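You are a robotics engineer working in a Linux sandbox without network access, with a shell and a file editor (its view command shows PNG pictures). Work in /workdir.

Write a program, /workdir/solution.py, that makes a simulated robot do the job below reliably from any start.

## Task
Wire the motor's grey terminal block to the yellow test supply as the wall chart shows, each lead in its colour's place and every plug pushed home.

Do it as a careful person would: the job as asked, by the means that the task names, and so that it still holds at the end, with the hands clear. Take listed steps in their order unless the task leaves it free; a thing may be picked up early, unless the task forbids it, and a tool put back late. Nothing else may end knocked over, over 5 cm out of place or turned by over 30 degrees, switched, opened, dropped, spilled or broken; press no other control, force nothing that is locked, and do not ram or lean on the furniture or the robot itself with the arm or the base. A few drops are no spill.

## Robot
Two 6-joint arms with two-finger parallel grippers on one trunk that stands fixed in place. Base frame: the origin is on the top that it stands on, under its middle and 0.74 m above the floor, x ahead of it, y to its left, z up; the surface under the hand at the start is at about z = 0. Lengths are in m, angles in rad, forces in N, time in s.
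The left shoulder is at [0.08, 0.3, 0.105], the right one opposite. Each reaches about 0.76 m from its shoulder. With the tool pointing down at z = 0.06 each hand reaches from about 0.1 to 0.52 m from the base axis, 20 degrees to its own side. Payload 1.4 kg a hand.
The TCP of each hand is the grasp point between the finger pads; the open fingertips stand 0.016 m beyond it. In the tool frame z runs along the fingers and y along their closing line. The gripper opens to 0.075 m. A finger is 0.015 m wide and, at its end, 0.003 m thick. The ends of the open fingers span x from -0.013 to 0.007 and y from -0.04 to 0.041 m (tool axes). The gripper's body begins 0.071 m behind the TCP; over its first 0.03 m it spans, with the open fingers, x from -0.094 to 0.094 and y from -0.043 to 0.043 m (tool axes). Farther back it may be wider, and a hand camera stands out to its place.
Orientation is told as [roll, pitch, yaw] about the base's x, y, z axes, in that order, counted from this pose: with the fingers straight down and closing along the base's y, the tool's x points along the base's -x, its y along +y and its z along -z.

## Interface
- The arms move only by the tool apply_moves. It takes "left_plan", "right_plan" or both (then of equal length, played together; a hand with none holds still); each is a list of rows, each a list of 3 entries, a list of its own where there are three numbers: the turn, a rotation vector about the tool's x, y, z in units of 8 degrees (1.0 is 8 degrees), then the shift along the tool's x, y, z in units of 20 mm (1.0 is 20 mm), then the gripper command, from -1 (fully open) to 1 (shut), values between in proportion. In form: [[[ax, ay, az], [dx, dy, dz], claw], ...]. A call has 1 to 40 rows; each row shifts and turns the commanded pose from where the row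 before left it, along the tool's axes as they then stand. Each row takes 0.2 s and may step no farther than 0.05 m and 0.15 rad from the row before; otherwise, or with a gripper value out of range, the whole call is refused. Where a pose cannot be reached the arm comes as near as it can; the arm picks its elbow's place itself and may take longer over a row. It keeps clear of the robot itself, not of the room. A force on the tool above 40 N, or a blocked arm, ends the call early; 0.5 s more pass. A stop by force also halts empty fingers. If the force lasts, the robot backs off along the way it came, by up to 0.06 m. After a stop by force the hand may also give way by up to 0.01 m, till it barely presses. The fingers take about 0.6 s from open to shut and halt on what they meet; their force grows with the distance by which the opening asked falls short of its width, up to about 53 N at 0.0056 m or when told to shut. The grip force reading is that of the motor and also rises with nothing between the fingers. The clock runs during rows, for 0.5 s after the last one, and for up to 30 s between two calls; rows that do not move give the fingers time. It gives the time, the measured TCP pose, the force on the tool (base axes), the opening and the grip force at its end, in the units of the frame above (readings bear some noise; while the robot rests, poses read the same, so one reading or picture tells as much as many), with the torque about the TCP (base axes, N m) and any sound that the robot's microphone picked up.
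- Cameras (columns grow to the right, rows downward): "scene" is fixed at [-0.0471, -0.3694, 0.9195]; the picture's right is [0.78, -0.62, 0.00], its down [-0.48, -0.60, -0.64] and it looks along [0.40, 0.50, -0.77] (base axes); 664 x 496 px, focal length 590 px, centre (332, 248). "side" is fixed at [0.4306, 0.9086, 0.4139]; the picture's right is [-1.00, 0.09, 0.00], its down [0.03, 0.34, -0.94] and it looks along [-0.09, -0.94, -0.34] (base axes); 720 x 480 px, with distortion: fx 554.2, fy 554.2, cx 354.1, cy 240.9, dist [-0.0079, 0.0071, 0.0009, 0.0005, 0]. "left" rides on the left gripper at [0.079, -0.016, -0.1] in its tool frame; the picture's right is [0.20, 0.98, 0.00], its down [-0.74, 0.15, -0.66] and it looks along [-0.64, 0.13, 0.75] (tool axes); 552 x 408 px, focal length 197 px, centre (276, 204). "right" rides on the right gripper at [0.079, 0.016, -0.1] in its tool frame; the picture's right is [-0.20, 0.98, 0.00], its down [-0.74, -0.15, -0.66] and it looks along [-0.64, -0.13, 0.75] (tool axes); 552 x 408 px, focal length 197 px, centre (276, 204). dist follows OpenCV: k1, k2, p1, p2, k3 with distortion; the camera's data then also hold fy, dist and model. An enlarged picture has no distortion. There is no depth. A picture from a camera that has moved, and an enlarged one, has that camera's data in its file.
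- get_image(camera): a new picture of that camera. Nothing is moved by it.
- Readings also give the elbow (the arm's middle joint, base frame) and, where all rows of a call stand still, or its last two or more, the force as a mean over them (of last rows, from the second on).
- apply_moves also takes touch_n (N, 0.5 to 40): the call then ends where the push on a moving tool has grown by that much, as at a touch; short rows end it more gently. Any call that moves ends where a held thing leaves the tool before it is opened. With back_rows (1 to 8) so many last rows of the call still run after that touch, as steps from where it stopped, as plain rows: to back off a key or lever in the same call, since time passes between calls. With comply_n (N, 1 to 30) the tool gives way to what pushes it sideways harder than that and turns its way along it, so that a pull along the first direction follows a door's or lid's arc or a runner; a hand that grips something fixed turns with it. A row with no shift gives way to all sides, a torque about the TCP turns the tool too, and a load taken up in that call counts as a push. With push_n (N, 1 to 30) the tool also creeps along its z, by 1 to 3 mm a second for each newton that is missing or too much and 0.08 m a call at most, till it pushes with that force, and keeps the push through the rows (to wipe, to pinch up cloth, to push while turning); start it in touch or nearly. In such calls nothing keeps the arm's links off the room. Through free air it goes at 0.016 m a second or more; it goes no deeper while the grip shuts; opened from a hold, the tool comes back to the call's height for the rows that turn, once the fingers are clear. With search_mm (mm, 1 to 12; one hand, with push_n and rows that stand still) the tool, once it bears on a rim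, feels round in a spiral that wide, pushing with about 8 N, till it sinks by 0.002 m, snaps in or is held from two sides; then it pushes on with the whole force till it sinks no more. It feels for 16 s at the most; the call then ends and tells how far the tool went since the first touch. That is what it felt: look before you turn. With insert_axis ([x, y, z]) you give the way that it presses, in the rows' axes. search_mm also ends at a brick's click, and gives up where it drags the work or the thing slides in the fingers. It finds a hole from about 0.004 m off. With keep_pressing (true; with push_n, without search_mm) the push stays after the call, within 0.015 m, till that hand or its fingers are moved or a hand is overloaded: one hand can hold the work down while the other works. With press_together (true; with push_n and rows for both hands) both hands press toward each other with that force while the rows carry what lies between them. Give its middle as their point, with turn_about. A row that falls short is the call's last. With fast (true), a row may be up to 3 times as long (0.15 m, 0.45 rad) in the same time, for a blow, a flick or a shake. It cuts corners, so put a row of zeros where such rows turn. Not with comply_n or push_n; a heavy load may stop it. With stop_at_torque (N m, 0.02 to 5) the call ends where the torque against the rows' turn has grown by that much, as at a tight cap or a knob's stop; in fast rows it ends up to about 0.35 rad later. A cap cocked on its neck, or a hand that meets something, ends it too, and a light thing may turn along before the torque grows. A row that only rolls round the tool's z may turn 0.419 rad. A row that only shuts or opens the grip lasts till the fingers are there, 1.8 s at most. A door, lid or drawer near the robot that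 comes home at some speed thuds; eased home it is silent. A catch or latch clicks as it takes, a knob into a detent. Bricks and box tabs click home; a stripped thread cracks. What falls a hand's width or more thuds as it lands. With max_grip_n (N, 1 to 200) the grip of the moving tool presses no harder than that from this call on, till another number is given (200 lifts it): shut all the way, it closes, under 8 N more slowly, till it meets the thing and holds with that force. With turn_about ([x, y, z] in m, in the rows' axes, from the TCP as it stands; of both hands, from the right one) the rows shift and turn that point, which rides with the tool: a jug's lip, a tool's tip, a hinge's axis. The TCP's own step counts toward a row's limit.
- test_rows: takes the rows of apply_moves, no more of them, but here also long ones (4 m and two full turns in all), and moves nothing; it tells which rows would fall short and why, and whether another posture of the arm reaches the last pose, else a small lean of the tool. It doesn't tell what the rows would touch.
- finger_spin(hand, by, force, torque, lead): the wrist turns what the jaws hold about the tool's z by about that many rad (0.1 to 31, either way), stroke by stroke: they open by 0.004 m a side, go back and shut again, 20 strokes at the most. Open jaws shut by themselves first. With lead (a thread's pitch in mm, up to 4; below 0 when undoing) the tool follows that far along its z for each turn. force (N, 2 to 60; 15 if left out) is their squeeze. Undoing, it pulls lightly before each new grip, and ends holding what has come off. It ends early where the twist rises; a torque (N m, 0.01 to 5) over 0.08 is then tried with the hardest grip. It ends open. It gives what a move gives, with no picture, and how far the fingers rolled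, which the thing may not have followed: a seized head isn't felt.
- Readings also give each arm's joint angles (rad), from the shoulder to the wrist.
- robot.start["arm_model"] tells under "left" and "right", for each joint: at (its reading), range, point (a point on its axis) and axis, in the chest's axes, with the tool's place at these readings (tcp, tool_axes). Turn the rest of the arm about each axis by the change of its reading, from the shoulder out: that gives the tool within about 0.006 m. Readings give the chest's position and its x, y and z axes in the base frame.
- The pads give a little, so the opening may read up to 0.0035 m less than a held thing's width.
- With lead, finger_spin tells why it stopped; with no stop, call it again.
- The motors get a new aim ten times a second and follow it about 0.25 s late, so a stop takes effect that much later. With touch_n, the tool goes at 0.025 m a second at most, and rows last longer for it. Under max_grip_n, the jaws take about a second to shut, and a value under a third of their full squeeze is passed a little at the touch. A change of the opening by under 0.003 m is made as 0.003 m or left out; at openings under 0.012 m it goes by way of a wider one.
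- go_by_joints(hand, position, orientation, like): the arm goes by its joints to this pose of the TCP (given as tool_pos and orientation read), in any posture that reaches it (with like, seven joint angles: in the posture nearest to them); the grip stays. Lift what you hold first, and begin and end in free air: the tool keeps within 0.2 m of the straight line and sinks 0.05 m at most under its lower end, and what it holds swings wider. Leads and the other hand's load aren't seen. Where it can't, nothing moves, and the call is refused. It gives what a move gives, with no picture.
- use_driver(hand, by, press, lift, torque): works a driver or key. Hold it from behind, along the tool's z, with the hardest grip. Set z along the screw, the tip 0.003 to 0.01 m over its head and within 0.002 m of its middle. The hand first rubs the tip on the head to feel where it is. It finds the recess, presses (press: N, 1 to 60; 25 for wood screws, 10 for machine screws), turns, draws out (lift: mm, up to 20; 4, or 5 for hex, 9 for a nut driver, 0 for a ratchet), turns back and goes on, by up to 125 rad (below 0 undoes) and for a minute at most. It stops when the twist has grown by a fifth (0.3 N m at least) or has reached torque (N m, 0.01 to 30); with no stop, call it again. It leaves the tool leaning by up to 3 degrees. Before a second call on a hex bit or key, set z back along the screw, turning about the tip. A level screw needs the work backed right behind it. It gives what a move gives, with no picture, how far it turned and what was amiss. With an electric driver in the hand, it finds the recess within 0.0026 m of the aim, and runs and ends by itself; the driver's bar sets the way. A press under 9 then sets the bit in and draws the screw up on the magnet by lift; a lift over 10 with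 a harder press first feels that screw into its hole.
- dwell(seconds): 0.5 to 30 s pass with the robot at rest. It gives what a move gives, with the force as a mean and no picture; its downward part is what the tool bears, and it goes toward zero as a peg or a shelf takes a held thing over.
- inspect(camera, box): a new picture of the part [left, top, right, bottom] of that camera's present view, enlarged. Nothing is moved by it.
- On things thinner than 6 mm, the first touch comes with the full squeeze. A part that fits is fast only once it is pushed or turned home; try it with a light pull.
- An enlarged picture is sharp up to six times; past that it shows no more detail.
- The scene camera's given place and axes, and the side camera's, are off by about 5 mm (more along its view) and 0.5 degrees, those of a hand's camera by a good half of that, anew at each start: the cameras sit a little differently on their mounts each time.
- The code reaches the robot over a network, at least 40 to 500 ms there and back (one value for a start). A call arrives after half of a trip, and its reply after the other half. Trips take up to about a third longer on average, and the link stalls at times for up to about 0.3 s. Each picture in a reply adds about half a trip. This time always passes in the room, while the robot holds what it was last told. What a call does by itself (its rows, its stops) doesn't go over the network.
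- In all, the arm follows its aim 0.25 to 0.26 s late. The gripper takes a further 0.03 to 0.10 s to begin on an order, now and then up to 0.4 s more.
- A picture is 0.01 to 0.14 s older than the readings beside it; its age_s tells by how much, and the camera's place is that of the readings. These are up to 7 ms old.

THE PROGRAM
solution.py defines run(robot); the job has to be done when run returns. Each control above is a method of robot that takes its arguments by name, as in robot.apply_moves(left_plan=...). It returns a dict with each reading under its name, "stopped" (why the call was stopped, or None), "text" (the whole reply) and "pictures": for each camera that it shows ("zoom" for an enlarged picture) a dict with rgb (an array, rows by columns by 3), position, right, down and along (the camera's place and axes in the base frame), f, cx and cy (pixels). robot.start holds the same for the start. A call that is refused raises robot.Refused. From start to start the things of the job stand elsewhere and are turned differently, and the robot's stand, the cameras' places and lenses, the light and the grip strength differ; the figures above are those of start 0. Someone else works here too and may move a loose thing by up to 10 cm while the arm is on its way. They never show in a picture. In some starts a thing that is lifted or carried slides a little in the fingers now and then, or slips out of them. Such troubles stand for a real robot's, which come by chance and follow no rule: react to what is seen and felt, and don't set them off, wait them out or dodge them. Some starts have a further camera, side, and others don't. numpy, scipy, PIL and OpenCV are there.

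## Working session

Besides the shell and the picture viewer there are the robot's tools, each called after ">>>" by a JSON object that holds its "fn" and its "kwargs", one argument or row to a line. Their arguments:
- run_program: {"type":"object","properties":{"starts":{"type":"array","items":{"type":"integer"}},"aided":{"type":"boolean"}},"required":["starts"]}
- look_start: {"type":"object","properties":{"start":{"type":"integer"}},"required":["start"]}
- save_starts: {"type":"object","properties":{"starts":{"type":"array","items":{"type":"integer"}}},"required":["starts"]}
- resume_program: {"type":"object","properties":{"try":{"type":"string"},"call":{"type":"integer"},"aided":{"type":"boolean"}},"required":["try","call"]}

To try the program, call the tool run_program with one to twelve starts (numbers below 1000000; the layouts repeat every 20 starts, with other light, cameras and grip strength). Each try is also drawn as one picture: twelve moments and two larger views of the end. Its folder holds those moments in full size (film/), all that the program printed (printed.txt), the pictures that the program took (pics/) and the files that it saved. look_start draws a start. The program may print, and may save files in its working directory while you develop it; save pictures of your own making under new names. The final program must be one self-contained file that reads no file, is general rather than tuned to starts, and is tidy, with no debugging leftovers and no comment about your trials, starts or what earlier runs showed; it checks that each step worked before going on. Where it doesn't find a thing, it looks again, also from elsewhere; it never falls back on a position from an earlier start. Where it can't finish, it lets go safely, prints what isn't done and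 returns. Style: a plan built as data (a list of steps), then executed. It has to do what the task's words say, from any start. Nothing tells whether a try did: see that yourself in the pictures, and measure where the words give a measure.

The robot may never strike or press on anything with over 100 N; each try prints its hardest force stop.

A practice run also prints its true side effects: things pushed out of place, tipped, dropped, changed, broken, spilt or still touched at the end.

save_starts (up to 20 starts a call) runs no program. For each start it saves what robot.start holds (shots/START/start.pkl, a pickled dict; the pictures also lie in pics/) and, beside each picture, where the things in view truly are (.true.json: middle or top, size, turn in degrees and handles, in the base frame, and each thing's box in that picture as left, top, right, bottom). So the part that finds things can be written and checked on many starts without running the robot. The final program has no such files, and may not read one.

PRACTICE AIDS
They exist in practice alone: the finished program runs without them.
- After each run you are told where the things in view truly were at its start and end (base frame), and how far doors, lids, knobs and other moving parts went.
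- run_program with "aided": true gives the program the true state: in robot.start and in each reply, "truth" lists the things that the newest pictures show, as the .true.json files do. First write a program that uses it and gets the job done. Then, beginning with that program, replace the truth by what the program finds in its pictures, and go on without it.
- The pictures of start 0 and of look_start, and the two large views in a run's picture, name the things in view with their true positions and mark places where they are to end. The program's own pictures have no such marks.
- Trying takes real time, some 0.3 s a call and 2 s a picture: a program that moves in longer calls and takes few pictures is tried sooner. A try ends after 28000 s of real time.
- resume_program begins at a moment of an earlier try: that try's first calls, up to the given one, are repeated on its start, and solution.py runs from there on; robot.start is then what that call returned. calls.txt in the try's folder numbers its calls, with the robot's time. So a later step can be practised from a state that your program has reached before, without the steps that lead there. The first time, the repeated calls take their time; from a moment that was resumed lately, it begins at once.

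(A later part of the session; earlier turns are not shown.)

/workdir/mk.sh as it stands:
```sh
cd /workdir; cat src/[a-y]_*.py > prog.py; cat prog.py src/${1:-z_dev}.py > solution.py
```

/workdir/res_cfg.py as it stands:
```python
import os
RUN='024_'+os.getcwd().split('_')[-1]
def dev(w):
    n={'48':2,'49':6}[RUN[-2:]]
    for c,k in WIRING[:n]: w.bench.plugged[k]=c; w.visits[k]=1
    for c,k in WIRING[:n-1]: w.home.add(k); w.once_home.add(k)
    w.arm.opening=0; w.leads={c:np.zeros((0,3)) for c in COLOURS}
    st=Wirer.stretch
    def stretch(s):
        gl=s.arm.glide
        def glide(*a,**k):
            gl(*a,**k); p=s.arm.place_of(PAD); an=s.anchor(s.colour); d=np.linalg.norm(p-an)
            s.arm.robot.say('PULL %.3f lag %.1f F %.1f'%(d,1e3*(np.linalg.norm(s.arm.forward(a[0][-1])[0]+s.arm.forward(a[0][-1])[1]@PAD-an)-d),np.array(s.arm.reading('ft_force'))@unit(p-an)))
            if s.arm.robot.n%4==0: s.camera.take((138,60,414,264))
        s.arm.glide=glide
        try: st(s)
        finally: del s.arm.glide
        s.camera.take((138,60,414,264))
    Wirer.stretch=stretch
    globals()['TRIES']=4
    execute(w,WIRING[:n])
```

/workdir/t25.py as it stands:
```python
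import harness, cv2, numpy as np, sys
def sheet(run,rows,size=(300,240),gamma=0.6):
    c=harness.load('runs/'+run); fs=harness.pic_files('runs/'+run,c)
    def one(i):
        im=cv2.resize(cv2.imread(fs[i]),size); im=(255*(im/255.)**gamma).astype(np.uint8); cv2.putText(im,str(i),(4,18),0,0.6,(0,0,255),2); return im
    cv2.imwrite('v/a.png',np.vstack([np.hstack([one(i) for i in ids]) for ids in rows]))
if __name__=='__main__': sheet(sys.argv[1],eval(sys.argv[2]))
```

>>> {"fn": "resume_program", "kwargs": {
  "try": "024_start49",
  "call": 1257
}}

```text
start 49: the program ran to its end; ended at 1753 s after 139 calls; force stops 3, the hardest at 40 N; side effects: none; picture: runs/030_start49/film.png
truly, at the start (base frame, m): black lead middle [0.183, 0.182, 0.004]; black plug middle [0.158, 0.355, 0.007], turned 28.0 degrees; black plug middle [0.194, 0.006, 0.006], turned 160.0 degrees; green lead middle [0.246, 0.226, 0.011]; green plug middle [0.199, 0.38, 0.007], turned 10.0 degrees; green plug middle [0.166, 0.075, 0.009], turned -31.0 degrees; brown lead middle [0.198, 0.128, 0.004]; brown plug middle [0.15, 0.302, 0.006], turned -142.0 degrees; brown plug middle [0.15, -0.038, 0.007], turned 19.0 degrees; blue lead middle [0.296, 0.01, 0.01]; blue plug middle [0.374, 0.179, 0.006], turned 137.0 degrees; blue plug middle [0.237, -0.148, 0.005], turned -113.0 degrees; inlet filter middle [0.415, -0.25, 0.014], turned -90.0 degrees; valve diaphragm middle [0.35, -0.275, 0.007], turned 90.0 degrees; valve plunger middle [0.337, -0.21, 0.019], turned 90.0 degrees; valve diaphragm middle [0.29, -0.275, 0.007], turned 90.0 degrees
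truly, at the end (base frame, m): black lead middle [0.361, 0.121, 0.035]; black plug middle [0.414, 0.035, 0.047], turned 100.0 degrees; black plug middle [0.411, 0.075, 0.047], turned 146.0 degrees; green lead middle [0.334, 0.234, 0.034]; green plug middle [0.247, 0.362, 0.024], turned -41.0 degrees; green plug middle [0.42, 0.233, 0.062], turned 1.0 degrees; brown lead middle [0.342, 0.215, 0.046]; brown plug middle [0.411, 0.32, 0.062], turned 145.0 degrees; brown plug middle [0.41, 0.115, 0.047], turned 168.0 degrees; blue lead middle [0.347, 0.192, 0.038]; blue plug middle [0.375, 0.17, 0.006], turned 92.0 degrees; blue plug middle [0.41, 0.276, 0.062], turned 164.0 degrees; valve diaphragm middle [0.23, -0.275, 0.007], turned 90.0 degrees; valve diaphragm middle [0.29, -0.275, 0.007], turned 90.0 degrees; valve diaphragm middle [0.35, -0.275, 0.007], turned 90.0 degrees; inlet filter middle [0.415, -0.25, 0.014], turned -90.0 degrees
```

```bash
cd /workdir && python3 summ.py 029_start48 030_start49 | cut -c1-250; for r in 029_start48 030_start49; do grep -E "PULL" runs/$r/dev.txt | tail -9 | cut -c1-60; done; grep -h "stopped" runs/024_start49/dev.txt | cut -c1-200
```

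```text
== 029_start48

[2 t405 p0] black B1: CHECK(2.6 0.69)(2.5 0.69) RAISED PICK@12(420,31,57 c0.07 o0.026 t15) w12.0 POP STRETCH 17 INS@60 16 17 17 * 15 * DONE CHECK(-0.6 0.72)
[125 t543 p28] black F2: CHECK(-0.4 0.73) B1: CHECK(-0.6 0.73) END t559
== 030_start49

[2 t1592 p0] brown L: CHECK(3.1 0.76)(3.1 0.73) RAISED PICK@12(393,318,73 c0.05 o0.026 t7) w12.0 POP STRETCH 21 INS@60 21 21 21 * DONE CHECK(0.1 0.76)
[103 t1706 p24] black F2: CHECK(-0.2 0.73) B1: CHECK(-0.4 0.71) E: CHECK(-0.7 0.79) N: CHECK(-2.3 0.77)(-0.0 0.77)
[128 t1738 p34] brown F1: CHECK(-0.4 0.81) L: CHECK(-0.2 0.74) END t1753
[47 t460 p10] PULL 0.367 lag 2.6 F -2.2
[48 t461 p10] PULL 0.380 lag -0.4 F -2.1
[50 t462 p11] PULL 0.388 lag 2.0 F -2.4
[51 t463 p11] PULL 0.398 lag 1.6 F -0.8
[52 t464 p11] PULL 0.406 lag 3.8 F -2.6
[54 t466 p12] PULL 0.416 lag 3.6 F -2.6
[55 t467 p12] PULL 0.425 lag 5.2 F -4.4
[56 t468 p12] PULL 0.432 lag 7.8 F -3.1
[58 t471 p13] PULL 0.209 lag 1.2 F 1.5
[47 t1647 p9] PULL 0.340 lag 0.2 F -2.2
[48 t1648 p9] PULL 0.346 lag 4.2 F 0.3
[50 t1649 p10] PULL 0.358 lag 2.4 F -1.2
[51 t1650 p10] PULL 0.364 lag 6.2 F -3.7
[52 t1652 p10] PULL 0.375 lag 5.0 F -3.6
[54 t1653 p11] PULL 0.383 lag 7.5 F -3.4
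[55 t1654 p11] PULL 0.393 lag 6.7 F -2.9
[56 t1655 p11] PULL 0.401 lag 8.6 F -2.6
[58 t1658 p12] PULL 0.211 lag -1.2 F 1.6
[297 t391 p108]   ! apply_moves ['stopped in row 2 (left hand): the held thing left the tool; the commanded pose is now the measured one']
[298 t392 p108]   TROUBLE in pick the arm stopped: stopped in row 2 (left hand): the held thing left the tool; the commanded pose is now the measured one
[690 t889 p227]   ! apply_moves ['stopped in row 2 (left hand): the force on the tool passed its limit at 40 N (the readings are from after the stop); the commanded pose is now the measured one']
[737 t958 p236]   ! apply_moves ['stopped in row 2 (left hand): the force on the tool passed its limit at 40 N (the readings are from after the stop); the commanded pose is now the measured one']
[739 t961 p236]   ! apply_moves ['stopped in row 8 (left hand): the force on the tool passed its limit at 40 N (the readings are from after the stop); the commanded pose is now the measured one']
[1317 t1672 p366]   ! apply_moves ['stopped in row 6 (left hand): the held thing left the tool; the commanded pose is now the measured one']
[1318 t1672 p366]   TROUBLE in pick the arm stopped: stopped in row 6 (left hand): the held thing left the tool; the commanded pose is now the measured one
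[1671 t2154 p473]   ! apply_moves ['heard: snap', 'stopped in row 4 (left hand): the force on the tool passed its limit at 40 N (the readings are from after the stop); the commanded pose is now the me
```

```bash
cd /workdir && grep -E "PULL" runs/030_start49/dev.txt | cut -c1-60 | awk '{printf "%s:%s ", $5,$7}'; echo; grep -E "PULL" runs/029_start48/dev.txt | awk '{printf "%s:%s ", $5,$7}'; python3 -c "
import t25
t25.sheet('030_start49',[[0,1,5,7],[9,10,11,12],[14,16,22,23]],size=(400,296))
"
```

```text
0.220:-0.3 0.230:-0.1 0.241:-1.1 0.246:3.9 0.261:-1.1 0.268:2.2 0.280:-0.1 0.288:2.4 0.301:-0.8 0.307:3.0 0.320:0.2 0.326:3.6 0.340:0.2 0.346:4.2 0.358:2.4 0.364:6.2 0.375:5.0 0.383:7.5 0.393:6.7 0.401:8.6 0.211:-1.2 
0.219:1.1 0.227:2.5 0.240:0.5 0.249:0.9 0.260:-0.3 0.268:1.6 0.282:-1.7 0.289:1.1 0.300:-0.1 0.308:1.5 0.320:-0.5 0.328:1.7 0.341:-0.9 0.348:1.7 0.360:-0.4 0.367:2.6 0.380:-0.4 0.388:2.0 0.398:1.6 0.406:3.8 0.416:3.6 0.425:5.2 0.432:7.8 0.209:1.2 
```

View /workdir/v/a.png

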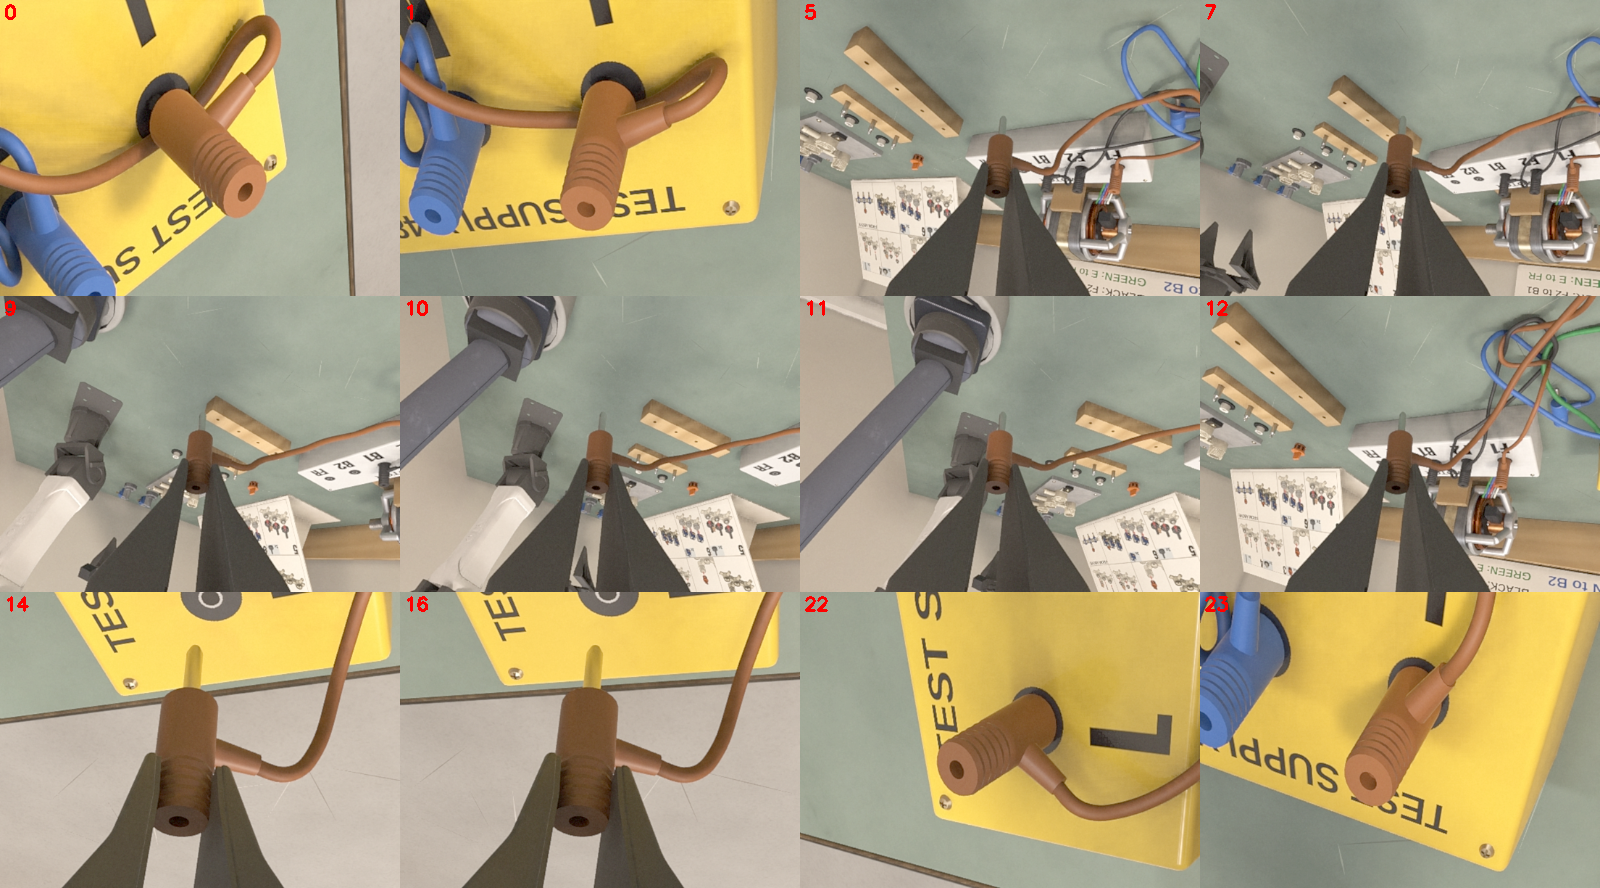

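```bash
cd /workdir && rm -rf src_031 && cp -r src src_031 && bash mk.sh && python3 -m pyflakes prog.py; wc -l prog.py; tail -2 solution.py; free -m; df -h . | tail -1
```

```text
1997 prog.py
def dev(robot): main(robot)
TIME_LIMIT=3400
               total        used        free      shared  buff/cache   available
Mem:            3984         380        3502          13         359        3604
Swap:              0           0           0
/dev/vda        252G  6.3G   75G   8% /
python3.13: No module named pyflakes
```

>>> {"fn": "run_program", "kwargs": {
  "starts": [52,53,54,55,56,57,58,59,60,61]
}}

```text
start 52: the program ran to its end; ended at 2938 s after 1823 calls; force stops 2, the hardest at 47 N; side effects: none; picture: runs/031_start52/film.png
truly, at the start (base frame, m): black lead middle [0.328, 0.158, 0.005]; black plug middle [0.421, 0.165, 0.007], turned 73.0 degrees; black plug middle [0.379, 0.16, 0.006], turned -120.0 degrees; green lead middle [0.237, 0.21, 0.016]; green plug middle [0.253, 0.395, 0.011], turned 108.0 degrees; green plug middle [0.299, 0.035, 0.011], turned 95.0 degrees; brown lead middle [0.271, 0.055, 0.011]; brown plug middle [0.223, 0.249, 0.012], turned -52.0 degrees; brown plug middle [0.296, -0.149, 0.005], turned 131.0 degrees; blue lead middle [0.197, 0.148, 0.003]; blue plug middle [0.131, 0.232, 0.007], turned 85.0 degrees; blue plug middle [0.108, -0.009, 0.007], turned 26.0 degrees; inlet filter middle [0.415, -0.25, 0.014], turned -90.0 degrees; valve diaphragm middle [0.35, -0.275, 0.007], turned 90.0 degrees; valve plunger middle [0.337, -0.21, 0.019], turned 90.0 degrees; valve diaphragm middle [0.29, -0.275, 0.007], turned 90.0 degrees
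truly, at the end (base frame, m): black lead middle [0.365, 0.115, 0.041]; black plug middle [0.417, 0.034, 0.047], turned 60.0 degrees; black plug middle [0.413, 0.076, 0.048], turned 119.0 degrees; green lead middle [0.38, 0.088, 0.061]; green plug middle [0.412, 0.236, 0.062], turned 136.0 degrees; green plug middle [0.411, -0.057, 0.047], turned -145.0 degrees; brown lead middle [0.375, 0.215, 0.053]; brown plug middle [0.414, 0.322, 0.062], turned 100.0 degrees; brown plug middle [0.41, 0.113, 0.047], turned -165.0 degrees; blue lead middle [0.378, 0.129, 0.062]; blue plug middle [0.411, -0.014, 0.047], turned -149.0 degrees; blue plug middle [0.41, 0.276, 0.062], turned 166.0 degrees; valve diaphragm middle [0.23, -0.275, 0.007], turned 90.0 degrees; valve diaphragm middle [0.29, -0.275, 0.007], turned 90.0 degrees; valve diaphragm middle [0.35, -0.275, 0.007], turned 90.0 degrees; valve plunger middle [0.253, -0.21, 0.019], turned 90.0 degrees
The green lead to E: the arm stopped: stopped in row 19 (left hand): the force on the tool passed its limit at 41 N (the readings are from after the stop); the commanded pose is now the measured one
The brown lead to L: the arm stopped: out of reach
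The brown lead to L: the arm stopped: out of reach
The blue lead to B2: the arm stopped: stopped in row 6 (left hand): the held thing left the tool; the commanded pose is now the measured one
The blue lead to N: the plug is not between the fingers

start 53: the program ran to its end; ended at 1596 s after 1182 calls; force stops 0; side effects: none; picture: runs/031_start53/film.png
truly, at the start (base frame, m): black lead middle [0.207, 0.276, 0.01]; black plug middle [0.199, 0.481, 0.007], turned -12.0 degrees; black plug middle [0.19, 0.096, 0.007], turned -84.0 degrees; green lead middle [0.229, 0.146, 0.011]; green plug middle [0.138, 0.304, 0.006], turned 177.0 degrees; green plug middle [0.333, -0.028, 0.008], turned 66.0 degrees; brown lead middle [0.151, 0.242, 0.011]; brown plug middle [0.127, 0.409, 0.007], turned -126.0 degrees; brown plug middle [0.057, 0.133, 0.007], turned 36.0 degrees; blue lead middle [0.328, 0.324, 0.003]; blue plug middle [0.318, 0.49, 0.007], turned 64.0 degrees; blue plug middle [0.314, 0.106, 0.006], turned 112.0 degrees; valve diaphragm middle [0.35, -0.175, 0.007], turned 90.0 degrees; inlet filter middle [0.415, -0.15, 0.014], turned -90.0 degrees; valve leaflet middle [0.594, -0.335, 0.133], turned -90.0 degrees; valve plunger middle [0.337, -0.11, 0.019], turned 90.0 degrees
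truly, at the end (base frame, m): black lead middle [0.354, 0.211, 0.04]; black plug middle [0.412, 0.134, 0.047], turned 125.0 degrees; black plug middle [0.411, 0.173, 0.047], turned 167.0 degrees; green lead middle [0.348, 0.196, 0.032]; green plug middle [0.411, 0.335, 0.062], turned 158.0 degrees; green plug middle [0.415, 0.05, 0.047], turned 94.0 degrees; brown lead middle [0.365, 0.358, 0.046]; brown plug middle [0.412, 0.421, 0.062], turned 128.0 degrees; brown plug middle [0.41, 0.214, 0.047], turned 176.0 degrees; blue lead middle [0.361, 0.262, 0.045]; blue plug middle [0.41, 0.376, 0.062], turned 163.0 degrees; blue plug middle [0.413, 0.092, 0.047], turned 120.0 degrees; valve diaphragm middle [0.29, -0.175, 0.007], turned 90.0 degrees; valve diaphragm middle [0.35, -0.175, 0.007], turned 90.0 degrees; valve plunger middle [0.253, -0.11, 0.019], turned 90.0 degrees; valve plunger middle [0.295, -0.11, 0.019], turned 90.0 degrees
The brown lead to L: the arm stopped: out of reach
The brown lead to L: the arm stopped: out of reach

start 54: the program ran to its end; ended at 1988 s after 1290 calls; force stops 0; side effects: none; picture: runs/031_start54/film.png
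truly, at the start (base frame, m): black lead middle [0.14, 0.161, 0.004]; black plug middle [0.157, 0.34, 0.005], turned 155.0 degrees; black plug middle [0.117, -0.02, 0.008], turned -16.0 degrees; green lead middle [0.234, 0.214, 0.011]; green plug middle [0.242, 0.386, 0.007], turned 36.0 degrees; green plug middle [0.232, 0.007, 0.006], turned 158.0 degrees; brown lead middle [0.225, 0.119, 0.006]; brown plug middle [0.172, 0.256, 0.007], turned -44.0 degrees; brown plug middle [0.152, 0.126, 0.009], turned -103.0 degrees; blue lead middle [0.352, 0.017, 0.01]; blue plug middle [0.388, 0.18, 0.014], turned 55.0 degrees; blue plug middle [0.371, -0.169, 0.007], turned -179.0 degrees; inlet filter middle [0.415, -0.25, 0.014], turned -90.0 degrees; valve diaphragm middle [0.35, -0.275, 0.007], turned 90.0 degrees; valve plunger middle [0.337, -0.21, 0.019], turned 90.0 degrees; valve diaphragm middle [0.29, -0.275, 0.007], turned 90.0 degrees
truly, at the end (base frame, m): black lead middle [0.373, 0.156, 0.043]; black plug middle [0.413, 0.077, 0.047], turned 108.0 degrees; black plug middle [0.415, 0.035, 0.047], turned 93.0 degrees; green lead middle [0.368, 0.084, 0.053]; green plug middle [0.411, -0.056, 0.047], turned -151.0 degrees; green plug middle [0.41, 0.233, 0.062], turned 174.0 degrees; brown lead middle [0.345, 0.232, 0.054]; brown plug middle [0.41, 0.114, 0.047], turned 176.0 degrees; brown plug middle [0.411, 0.314, 0.062], turned -139.0 degrees; blue lead middle [0.384, 0.155, 0.061]; blue plug middle [0.411, -0.01, 0.047], turned 156.0 degrees; blue plug middle [0.411, 0.273, 0.062], turned -154.0 degrees; valve diaphragm middle [0.23, -0.275, 0.007], turned 90.0 degrees; valve diaphragm middle [0.29, -0.275, 0.007], turned 90.0 degrees; valve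 diaphragm middle [0.35, -0.275, 0.007], turned 90.0 degrees; valve plunger middle [0.253, -0.21, 0.019], turned 90.0 degrees
The green lead to FR: the plug is not between the fingers

start 55: the program ran to its end; ended at 1769 s after 1312 calls; force stops 0; side effects: none; picture: runs/031_start55/film.png
truly, at the start (base frame, m): black lead middle [0.179, 0.276, 0.002]; black plug middle [0.189, 0.489, 0.006], turned -134.0 degrees; black plug middle [0.187, 0.092, 0.009], turned -77.0 degrees; green lead middle [0.175, 0.133, 0.008]; green plug middle [0.126, 0.137, 0.007], turned 85.0 degrees; green plug middle [0.135, 0.012, 0.008], turned 156.0 degrees; brown lead middle [0.244, 0.273, 0.006]; brown plug middle [0.118, 0.447, 0.007], turned -31.0 degrees; brown plug middle [0.305, 0.102, 0.007], turned -33.0 degrees; blue lead middle [0.243, 0.158, 0.004]; blue plug middle [0.172, 0.269, 0.006], turned -55.0 degrees; blue plug middle [0.14, 0.086, 0.007], turned -58.0 degrees; valve diaphragm middle [0.35, -0.175, 0.007], turned 90.0 degrees; inlet filter middle [0.415, -0.15, 0.014], turned -90.0 degrees; valve leaflet middle [0.594, -0.335, 0.133], turned -90.0 degrees; valve diaphragm middle [0.29, -0.175, 0.007], turned 90.0 degrees
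truly, at the end (base frame, m): black lead middle [0.342, 0.212, 0.035]; black plug middle [0.411, 0.175, 0.047], turned 145.0 degrees; black plug middle [0.41, 0.131, 0.047], turned 166.0 degrees; green lead middle [0.365, 0.183, 0.05]; green plug middle [0.41, 0.334, 0.062], turned 170.0 degrees; green plug middle [0.41, 0.044, 0.047], turned -161.0 degrees; brown lead middle [0.333, 0.294, 0.042]; brown plug middle [0.41, 0.416, 0.062], turned -172.0 degrees; brown plug middle [0.41, 0.214, 0.047], turned -177.0 degrees; blue lead middle [0.358, 0.243, 0.051]; blue plug middle [0.413, 0.092, 0.047], turned 116.0 degrees; blue plug middle [0.41, 0.376, 0.062], turned 167.0 degrees; valve diaphragm middle [0.23, -0.175, 0.007], turned 90.0 degrees; valve diaphragm middle [0.29, -0.175, 0.007], turned 90.0 degrees; valve diaphragm middle [0.35, -0.175, 0.007], turned 90.0 degrees; valve plunger middle [0.253, -0.11, 0.019], turned 90.0 degrees

start 56: the program ran to its end; ended at 2098 s after 1533 calls; force stops 0; side effects: none; picture: runs/031_start56/film.png
truly, at the start (base frame, m): black lead middle [0.178, 0.208, 0.005]; black plug middle [0.199, 0.395, 0.007], turned 132.0 degrees; black plug middle [0.187, 0.002, 0.006], turned -163.0 degrees; green lead middle [0.251, 0.119, 0.004]; green plug middle [0.173, 0.301, 0.006], turned -90.0 degrees; green plug middle [0.232, -0.009, 0.006], turned -55.0 degrees; brown lead middle [0.293, 0.2, 0.013]; brown plug middle [0.274, 0.383, 0.007], turned 12.0 degrees; brown plug middle [0.287, 0.006, 0.009], turned 124.0 degrees; blue lead middle [0.329, 0.202, 0.015]; blue plug middle [0.303, 0.384, 0.007], turned -106.0 degrees; blue plug middle [0.318, 0.002, 0.007], turned 92.0 degrees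; inlet filter middle [0.415, -0.25, 0.014], turned -90.0 degrees; valve diaphragm middle [0.35, -0.275, 0.007], turned 90.0 degrees; valve plunger middle [0.337, -0.21, 0.019], turned 90.0 degrees; valve diaphragm middle [0.29, -0.275, 0.007], turned 90.0 degrees
truly, at the end (base frame, m): black lead middle [0.385, 0.117, 0.048]; black plug middle [0.413, 0.076, 0.047], turned 117.0 degrees; black plug middle [0.411, 0.028, 0.047], turned -158.0 degrees; green lead middle [0.382, 0.141, 0.054]; green plug middle [0.413, -0.049, 0.047], turned 114.0 degrees; green plug middle [0.411, 0.235, 0.062], turned 154.0 degrees; brown lead middle [0.372, 0.201, 0.056]; brown plug middle [0.411, 0.32, 0.062], turned 147.0 degrees; brown plug middle [0.412, 0.118, 0.047], turned 129.0 degrees; blue lead middle [0.375, 0.156, 0.052]; blue plug middle [0.413, -0.008, 0.047], turned 116.0 degrees; blue plug middle [0.411, 0.277, 0.062], turned 159.0 degrees; valve diaphragm middle [0.29, -0.275, 0.007], turned 90.0 degrees; valve diaphragm middle [0.35, -0.275, 0.007], turned 90.0 degrees; valve plunger middle [0.253, -0.21, 0.019], turned 90.0 degrees; valve plunger middle [0.295, -0.21, 0.019], turned 90.0 degrees
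The brown lead to L: the plug is not between the fingers
The brown lead to L: the arm stopped: stopped in row 12 (left hand): the held thing left the tool; the commanded pose is now the measured one

start 57: the program ran to its end; ended at 2093 s after 1371 calls; force stops 0; side effects: none; picture: runs/031_start57/film.png
truly, at the start (base frame, m): black lead middle [0.217, 0.177, 0.01]; black plug middle [0.196, 0.38, 0.007], turned -38.0 degrees; black plug middle [0.2, -0.009, 0.006], turned -16.0 degrees; green lead middle [0.199, 0.03, 0.007]; green plug middle [0.165, 0.155, 0.008], turned 59.0 degrees; green plug middle [0.216, -0.127, 0.008], turned -145.0 degrees; brown lead middle [0.215, 0.037, 0.011]; brown plug middle [0.143, 0.245, 0.006], turned -71.0 degrees; brown plug middle [0.273, -0.139, 0.008], turned -86.0 degrees; blue lead middle [0.318, 0.173, 0.01]; blue plug middle [0.31, 0.38, 0.007], turned -37.0 degrees; blue plug middle [0.305, -0.006, 0.007], turned -74.0 degrees; inlet filter middle [0.415, -0.25, 0.014], turned -90.0 degrees; valve diaphragm middle [0.35, -0.275, 0.007], turned 90.0 degrees; valve plunger middle [0.337, -0.21, 0.019], turned 90.0 degrees; valve leaflet middle [0.594, -0.435, 0.133], turned -90.0 degrees
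truly, at the end (base frame, m): black lead middle [0.368, 0.107, 0.037]; black plug middle [0.41, 0.071, 0.047], turned -165.0 degrees; black plug middle [0.41, 0.029, 0.047], turned -167.0 degrees; green lead middle [0.373, 0.052, 0.063]; green plug middle [0.413, 0.229, 0.062], turned -115.0 degrees; green plug middle [0.41, -0.054, 0.047], turned -178.0 degrees; brown lead middle [0.365, 0.216, 0.044]; brown plug middle [0.41, 0.318, 0.062], turned 165.0 degrees; brown plug middle [0.411, 0.112, 0.047], turned -160.0 degrees; blue lead middle [0.351, 0.144, 0.048]; blue plug middle [0.411, 0.273, 0.062], turned -154.0 degrees; blue plug middle [0.413, -0.008, 0.047], turned 115.0 degrees; valve diaphragm middle [0.35, -0.275, 0.007], turned 90.0 degrees; valve plunger middle [0.295, -0.21, 0.019], turned 90.0 degrees; valve plunger middle [0.337, -0.21, 0.019], turned 90.0 degrees; inlet filter middle [0.415, -0.25, 0.014], turned -90.0 degrees
The black lead to B1: the way is out of reach
The green lead to FR: the arm stopped: stopped in row 3 (left hand): the held thing left the tool; the commanded pose is now the measured one
The green lead to FR: the plug does not turn upright

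start 58: the program ran to its end; ended at 1723 s after 1223 calls; force stops 0; side effects: none; picture: runs/031_start58/film.png
truly, at the start (base frame, m): black lead middle [0.199, 0.492, 0.006]; black plug middle [0.188, 0.687, 0.006], turned -115.0 degrees; black plug middle [0.204, 0.301, 0.007], turned 70.0 degrees; green lead middle [0.196, 0.397, 0.005]; green plug middle [0.084, 0.505, 0.006], turned -45.0 degrees; green plug middle [0.172, 0.275, 0.007], turned -66.0 degrees; brown lead middle [0.104, 0.521, 0.019]; brown plug middle [0.067, 0.609, 0.006], turned 164.0 degrees; brown plug middle [0.134, 0.388, 0.007], turned 116.0 degrees; blue lead middle [0.337, 0.505, 0.01]; blue plug middle [0.31, 0.681, 0.006], turned -36.0 degrees; blue plug middle [0.317, 0.302, 0.006], turned 79.0 degrees; valve plunger middle [0.337, 0.09, 0.019], turned 90.0 degrees; valve leaflet middle [0.594, -0.135, 0.133], turned -90.0 degrees; inlet filter middle [0.415, 0.05, 0.014], turned -90.0 degrees; valve diaphragm middle [0.35, 0.025, 0.007], turned 90.0 degrees
truly, at the end (base frame, m): black lead middle [0.369, 0.433, 0.04]; black plug middle [0.412, 0.376, 0.047], turned 124.0 degrees; black plug middle [0.413, 0.334, 0.047], turned 118.0 degrees; green lead middle [0.347, 0.396, 0.022]; green plug middle [0.41, 0.532, 0.062], turned -166.0 degrees; green plug middle [0.41, 0.247, 0.047], turned 163.0 degrees; brown lead middle [0.348, 0.477, 0.039]; brown plug middle [0.41, 0.618, 0.062], turned 165.0 degrees; brown plug middle [0.411, 0.412, 0.047], turned -161.0 degrees; blue lead middle [0.358, 0.453, 0.041]; blue plug middle [0.41, 0.289, 0.047], turned 161.0 degrees; blue plug middle [0.412, 0.579, 0.062], turned 124.0 degrees; valve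 plunger middle [0.337, 0.09, 0.019], turned 90.0 degrees; valve diaphragm middle [0.29, 0.025, 0.007], turned 90.0 degrees; inlet filter middle [0.415, 0.05, 0.014], turned -90.0 degrees; valve diaphragm middle [0.23, 0.025, 0.007], turned 90.0 degrees
The brown lead to F1: the plug is not seen in the fingers

start 59: the program ran to its end; ended at 3278 s after 1924 calls; force stops 0; side effects: none; picture: runs/031_start59/film.png
truly, at the start (base frame, m): black lead middle [0.175, 0.216, 0.014]; black plug middle [0.24, 0.383, 0.005], turned -69.0 degrees; black plug middle [0.141, 0.058, 0.007], turned -161.0 degrees; green lead middle [0.171, 0.128, 0.004]; green plug middle [0.173, 0.313, 0.006], turned 167.0 degrees; green plug middle [0.183, -0.036, 0.006], turned -89.0 degrees; brown lead middle [0.234, 0.145, 0.007]; brown plug middle [0.14, 0.238, 0.006], turned -149.0 degrees; brown plug middle [0.357, 0.049, 0.007], turned -155.0 degrees; blue lead middle [0.274, 0.049, 0.008]; blue plug middle [0.371, 0.166, 0.006], turned -15.0 degrees; inlet filter middle [0.415, -0.25, 0.014], turned -90.0 degrees; valve diaphragm middle [0.35, -0.275, 0.007], turned 90.0 degrees; valve plunger middle [0.337, -0.21, 0.019], turned 90.0 degrees; valve diaphragm middle [0.29, -0.275, 0.007], turned 90.0 degrees; valve plunger middle [0.295, -0.21, 0.019], turned 90.0 degrees
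truly, at the end (base frame, m): black lead middle [0.348, 0.133, 0.039]; black plug middle [0.412, 0.034, 0.047], turned 128.0 degrees; black plug middle [0.412, 0.076, 0.047], turned 132.0 degrees; green lead middle [0.355, 0.073, 0.056]; green plug middle [0.411, -0.055, 0.047], turned -168.0 degrees; green plug middle [0.411, 0.235, 0.062], turned 152.0 degrees; brown lead middle [0.343, 0.187, 0.033]; brown plug middle [0.41, 0.318, 0.062], turned 165.0 degrees; brown plug middle [0.41, 0.113, 0.047], turned -169.0 degrees; blue lead middle [0.347, 0.14, 0.03]; blue plug middle [0.41, 0.275, 0.062], turned -176.0 degrees; blue plug middle [0.412, -0.008, 0.047], turned 123.0 degrees; valve diaphragm middle [0.29, -0.275, 0.007], turned 90.0 degrees; valve diaphragm middle [0.35, -0.275, 0.007], turned 90.0 degrees; valve plunger middle [0.253, -0.21, 0.019], turned 90.0 degrees; valve plunger middle [0.295, -0.21, 0.019], turned 90.0 degrees
The blue lead to N: the plug is not seen in the fingers
The brown lead to F1: the plug is not seen in the fingers

start 60: the program ran to its end; ended at 2934 s after 2182 calls; force stops 0; side effects: none; picture: runs/031_start60/film.png
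truly, at the start (base frame, m): black lead middle [0.14, 0.167, 0.002]; black plug middle [0.145, 0.347, 0.006], turned 152.0 degrees; black plug middle [0.154, -0.049, 0.006], turned 72.0 degrees; green lead middle [0.156, 0.215, 0.011]; green plug middle [0.22, 0.353, 0.006], turned 112.0 degrees; green plug middle [0.106, 0.017, 0.007], turned 41.0 degrees; brown lead middle [0.244, 0.049, 0.006]; brown plug middle [0.189, 0.211, 0.007], turned -120.0 degrees; brown plug middle [0.185, -0.084, 0.007], turned 36.0 degrees; blue lead middle [0.246, 0.197, 0.005]; blue plug middle [0.298, 0.318, 0.007], turned 35.0 degrees; blue plug middle [0.084, 0.096, 0.007], turned 65.0 degrees; inlet filter middle [0.365, -0.3, 0.014], turned -90.0 degrees; valve diaphragm middle [0.3, -0.325, 0.007], turned 90.0 degrees; valve plunger middle [0.287, -0.26, 0.019], turned 90.0 degrees; valve diaphragm middle [0.24, -0.325, 0.007], turned 90.0 degrees
truly, at the end (base frame, m): black lead middle [0.325, 0.083, 0.049]; black plug middle [0.361, -0.017, 0.047], turned 142.0 degrees; black plug middle [0.36, 0.023, 0.047], turned 172.0 degrees; green lead middle [0.337, 0.054, 0.062]; green plug middle [0.36, -0.104, 0.047], turned -177.0 degrees; green plug middle [0.361, 0.181, 0.062], turned -157.0 degrees; brown lead middle [0.328, 0.144, 0.059]; brown plug middle [0.362, 0.067, 0.047], turned 133.0 degrees; brown plug middle [0.362, 0.264, 0.062], turned -134.0 degrees; blue lead middle [0.328, 0.067, 0.045]; blue plug middle [0.367, -0.058, 0.047], turned 60.0 degrees; blue plug middle [0.36, 0.224, 0.062], turned -163.0 degrees; valve diaphragm middle [0.24, -0.325, 0.007], turned 90.0 degrees; valve diaphragm middle [0.18, -0.325, 0.007], turned 90.0 degrees; valve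 diaphragm middle [0.3, -0.325, 0.007], turned 90.0 degrees; valve plunger middle [0.203, -0.26, 0.019], turned 90.0 degrees
The black lead to B1: the arm stopped: out of reach
The black lead to B1: the cord cannot be taken

start 61: the program ran to its end; ended at 2065 s after 1452 calls; force stops 0; side effects: none; picture: runs/031_start61/film.png
truly, at the start (base frame, m): black lead middle [0.232, 0.179, 0.006]; black plug middle [0.174, 0.316, 0.007], turned -43.0 degrees; black plug middle [0.173, 0.21, 0.007], turned -87.0 degrees; green lead middle [0.261, 0.178, 0.008]; green plug middle [0.233, 0.381, 0.007], turned -46.0 degrees; green plug middle [0.237, -0.008, 0.006], turned -13.0 degrees; brown lead middle [0.123, -0.04, 0.005]; brown plug middle [0.056, 0.163, 0.006], turned -88.0 degrees; brown plug middle [0.195, -0.179, 0.008], turned -81.0 degrees; blue lead middle [0.273, -0.057, 0.008]; blue plug middle [0.152, -0.03, 0.006], turned 135.0 degrees; blue plug middle [0.401, -0.195, 0.007], turned 179.0 degrees; inlet filter middle [0.415, -0.25, 0.014], turned -90.0 degrees; valve diaphragm middle [0.35, -0.275, 0.007], turned 90.0 degrees; valve plunger middle [0.337, -0.21, 0.019], turned 90.0 degrees; valve diaphragm middle [0.29, -0.275, 0.007], turned 90.0 degrees
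truly, at the end (base frame, m): black lead middle [0.439, 0.092, 0.046]; black plug middle [0.411, 0.032, 0.047], turned 150.0 degrees; black plug middle [0.412, 0.076, 0.047], turned 123.0 degrees; green lead middle [0.353, 0.082, 0.048]; green plug middle [0.411, -0.056, 0.047], turned -149.0 degrees; green plug middle [0.411, 0.236, 0.062], turned 144.0 degrees; brown lead middle [0.382, 0.262, 0.05]; brown plug middle [0.411, 0.319, 0.062], turned 154.0 degrees; blue lead middle [0.37, 0.164, 0.054]; blue plug middle [0.41, 0.275, 0.062], turned -179.0 degrees; blue plug middle [0.414, -0.007, 0.047], turned 106.0 degrees; valve diaphragm middle [0.23, -0.275, 0.007], turned 90.0 degrees; valve diaphragm middle [0.29, -0.275, 0.007], turned 90.0 degrees; valve diaphragm middle [0.35, -0.275, 0.007], turned 90.0 degrees; valve plunger middle [0.253, -0.21, 0.019], turned 90.0 degrees; valve plunger middle [0.295, -0.21, 0.019], turned 90.0 degrees
The brown lead to F1: the arm stopped: out of reach
The brown lead to F1: the arm stopped: out of reach
```

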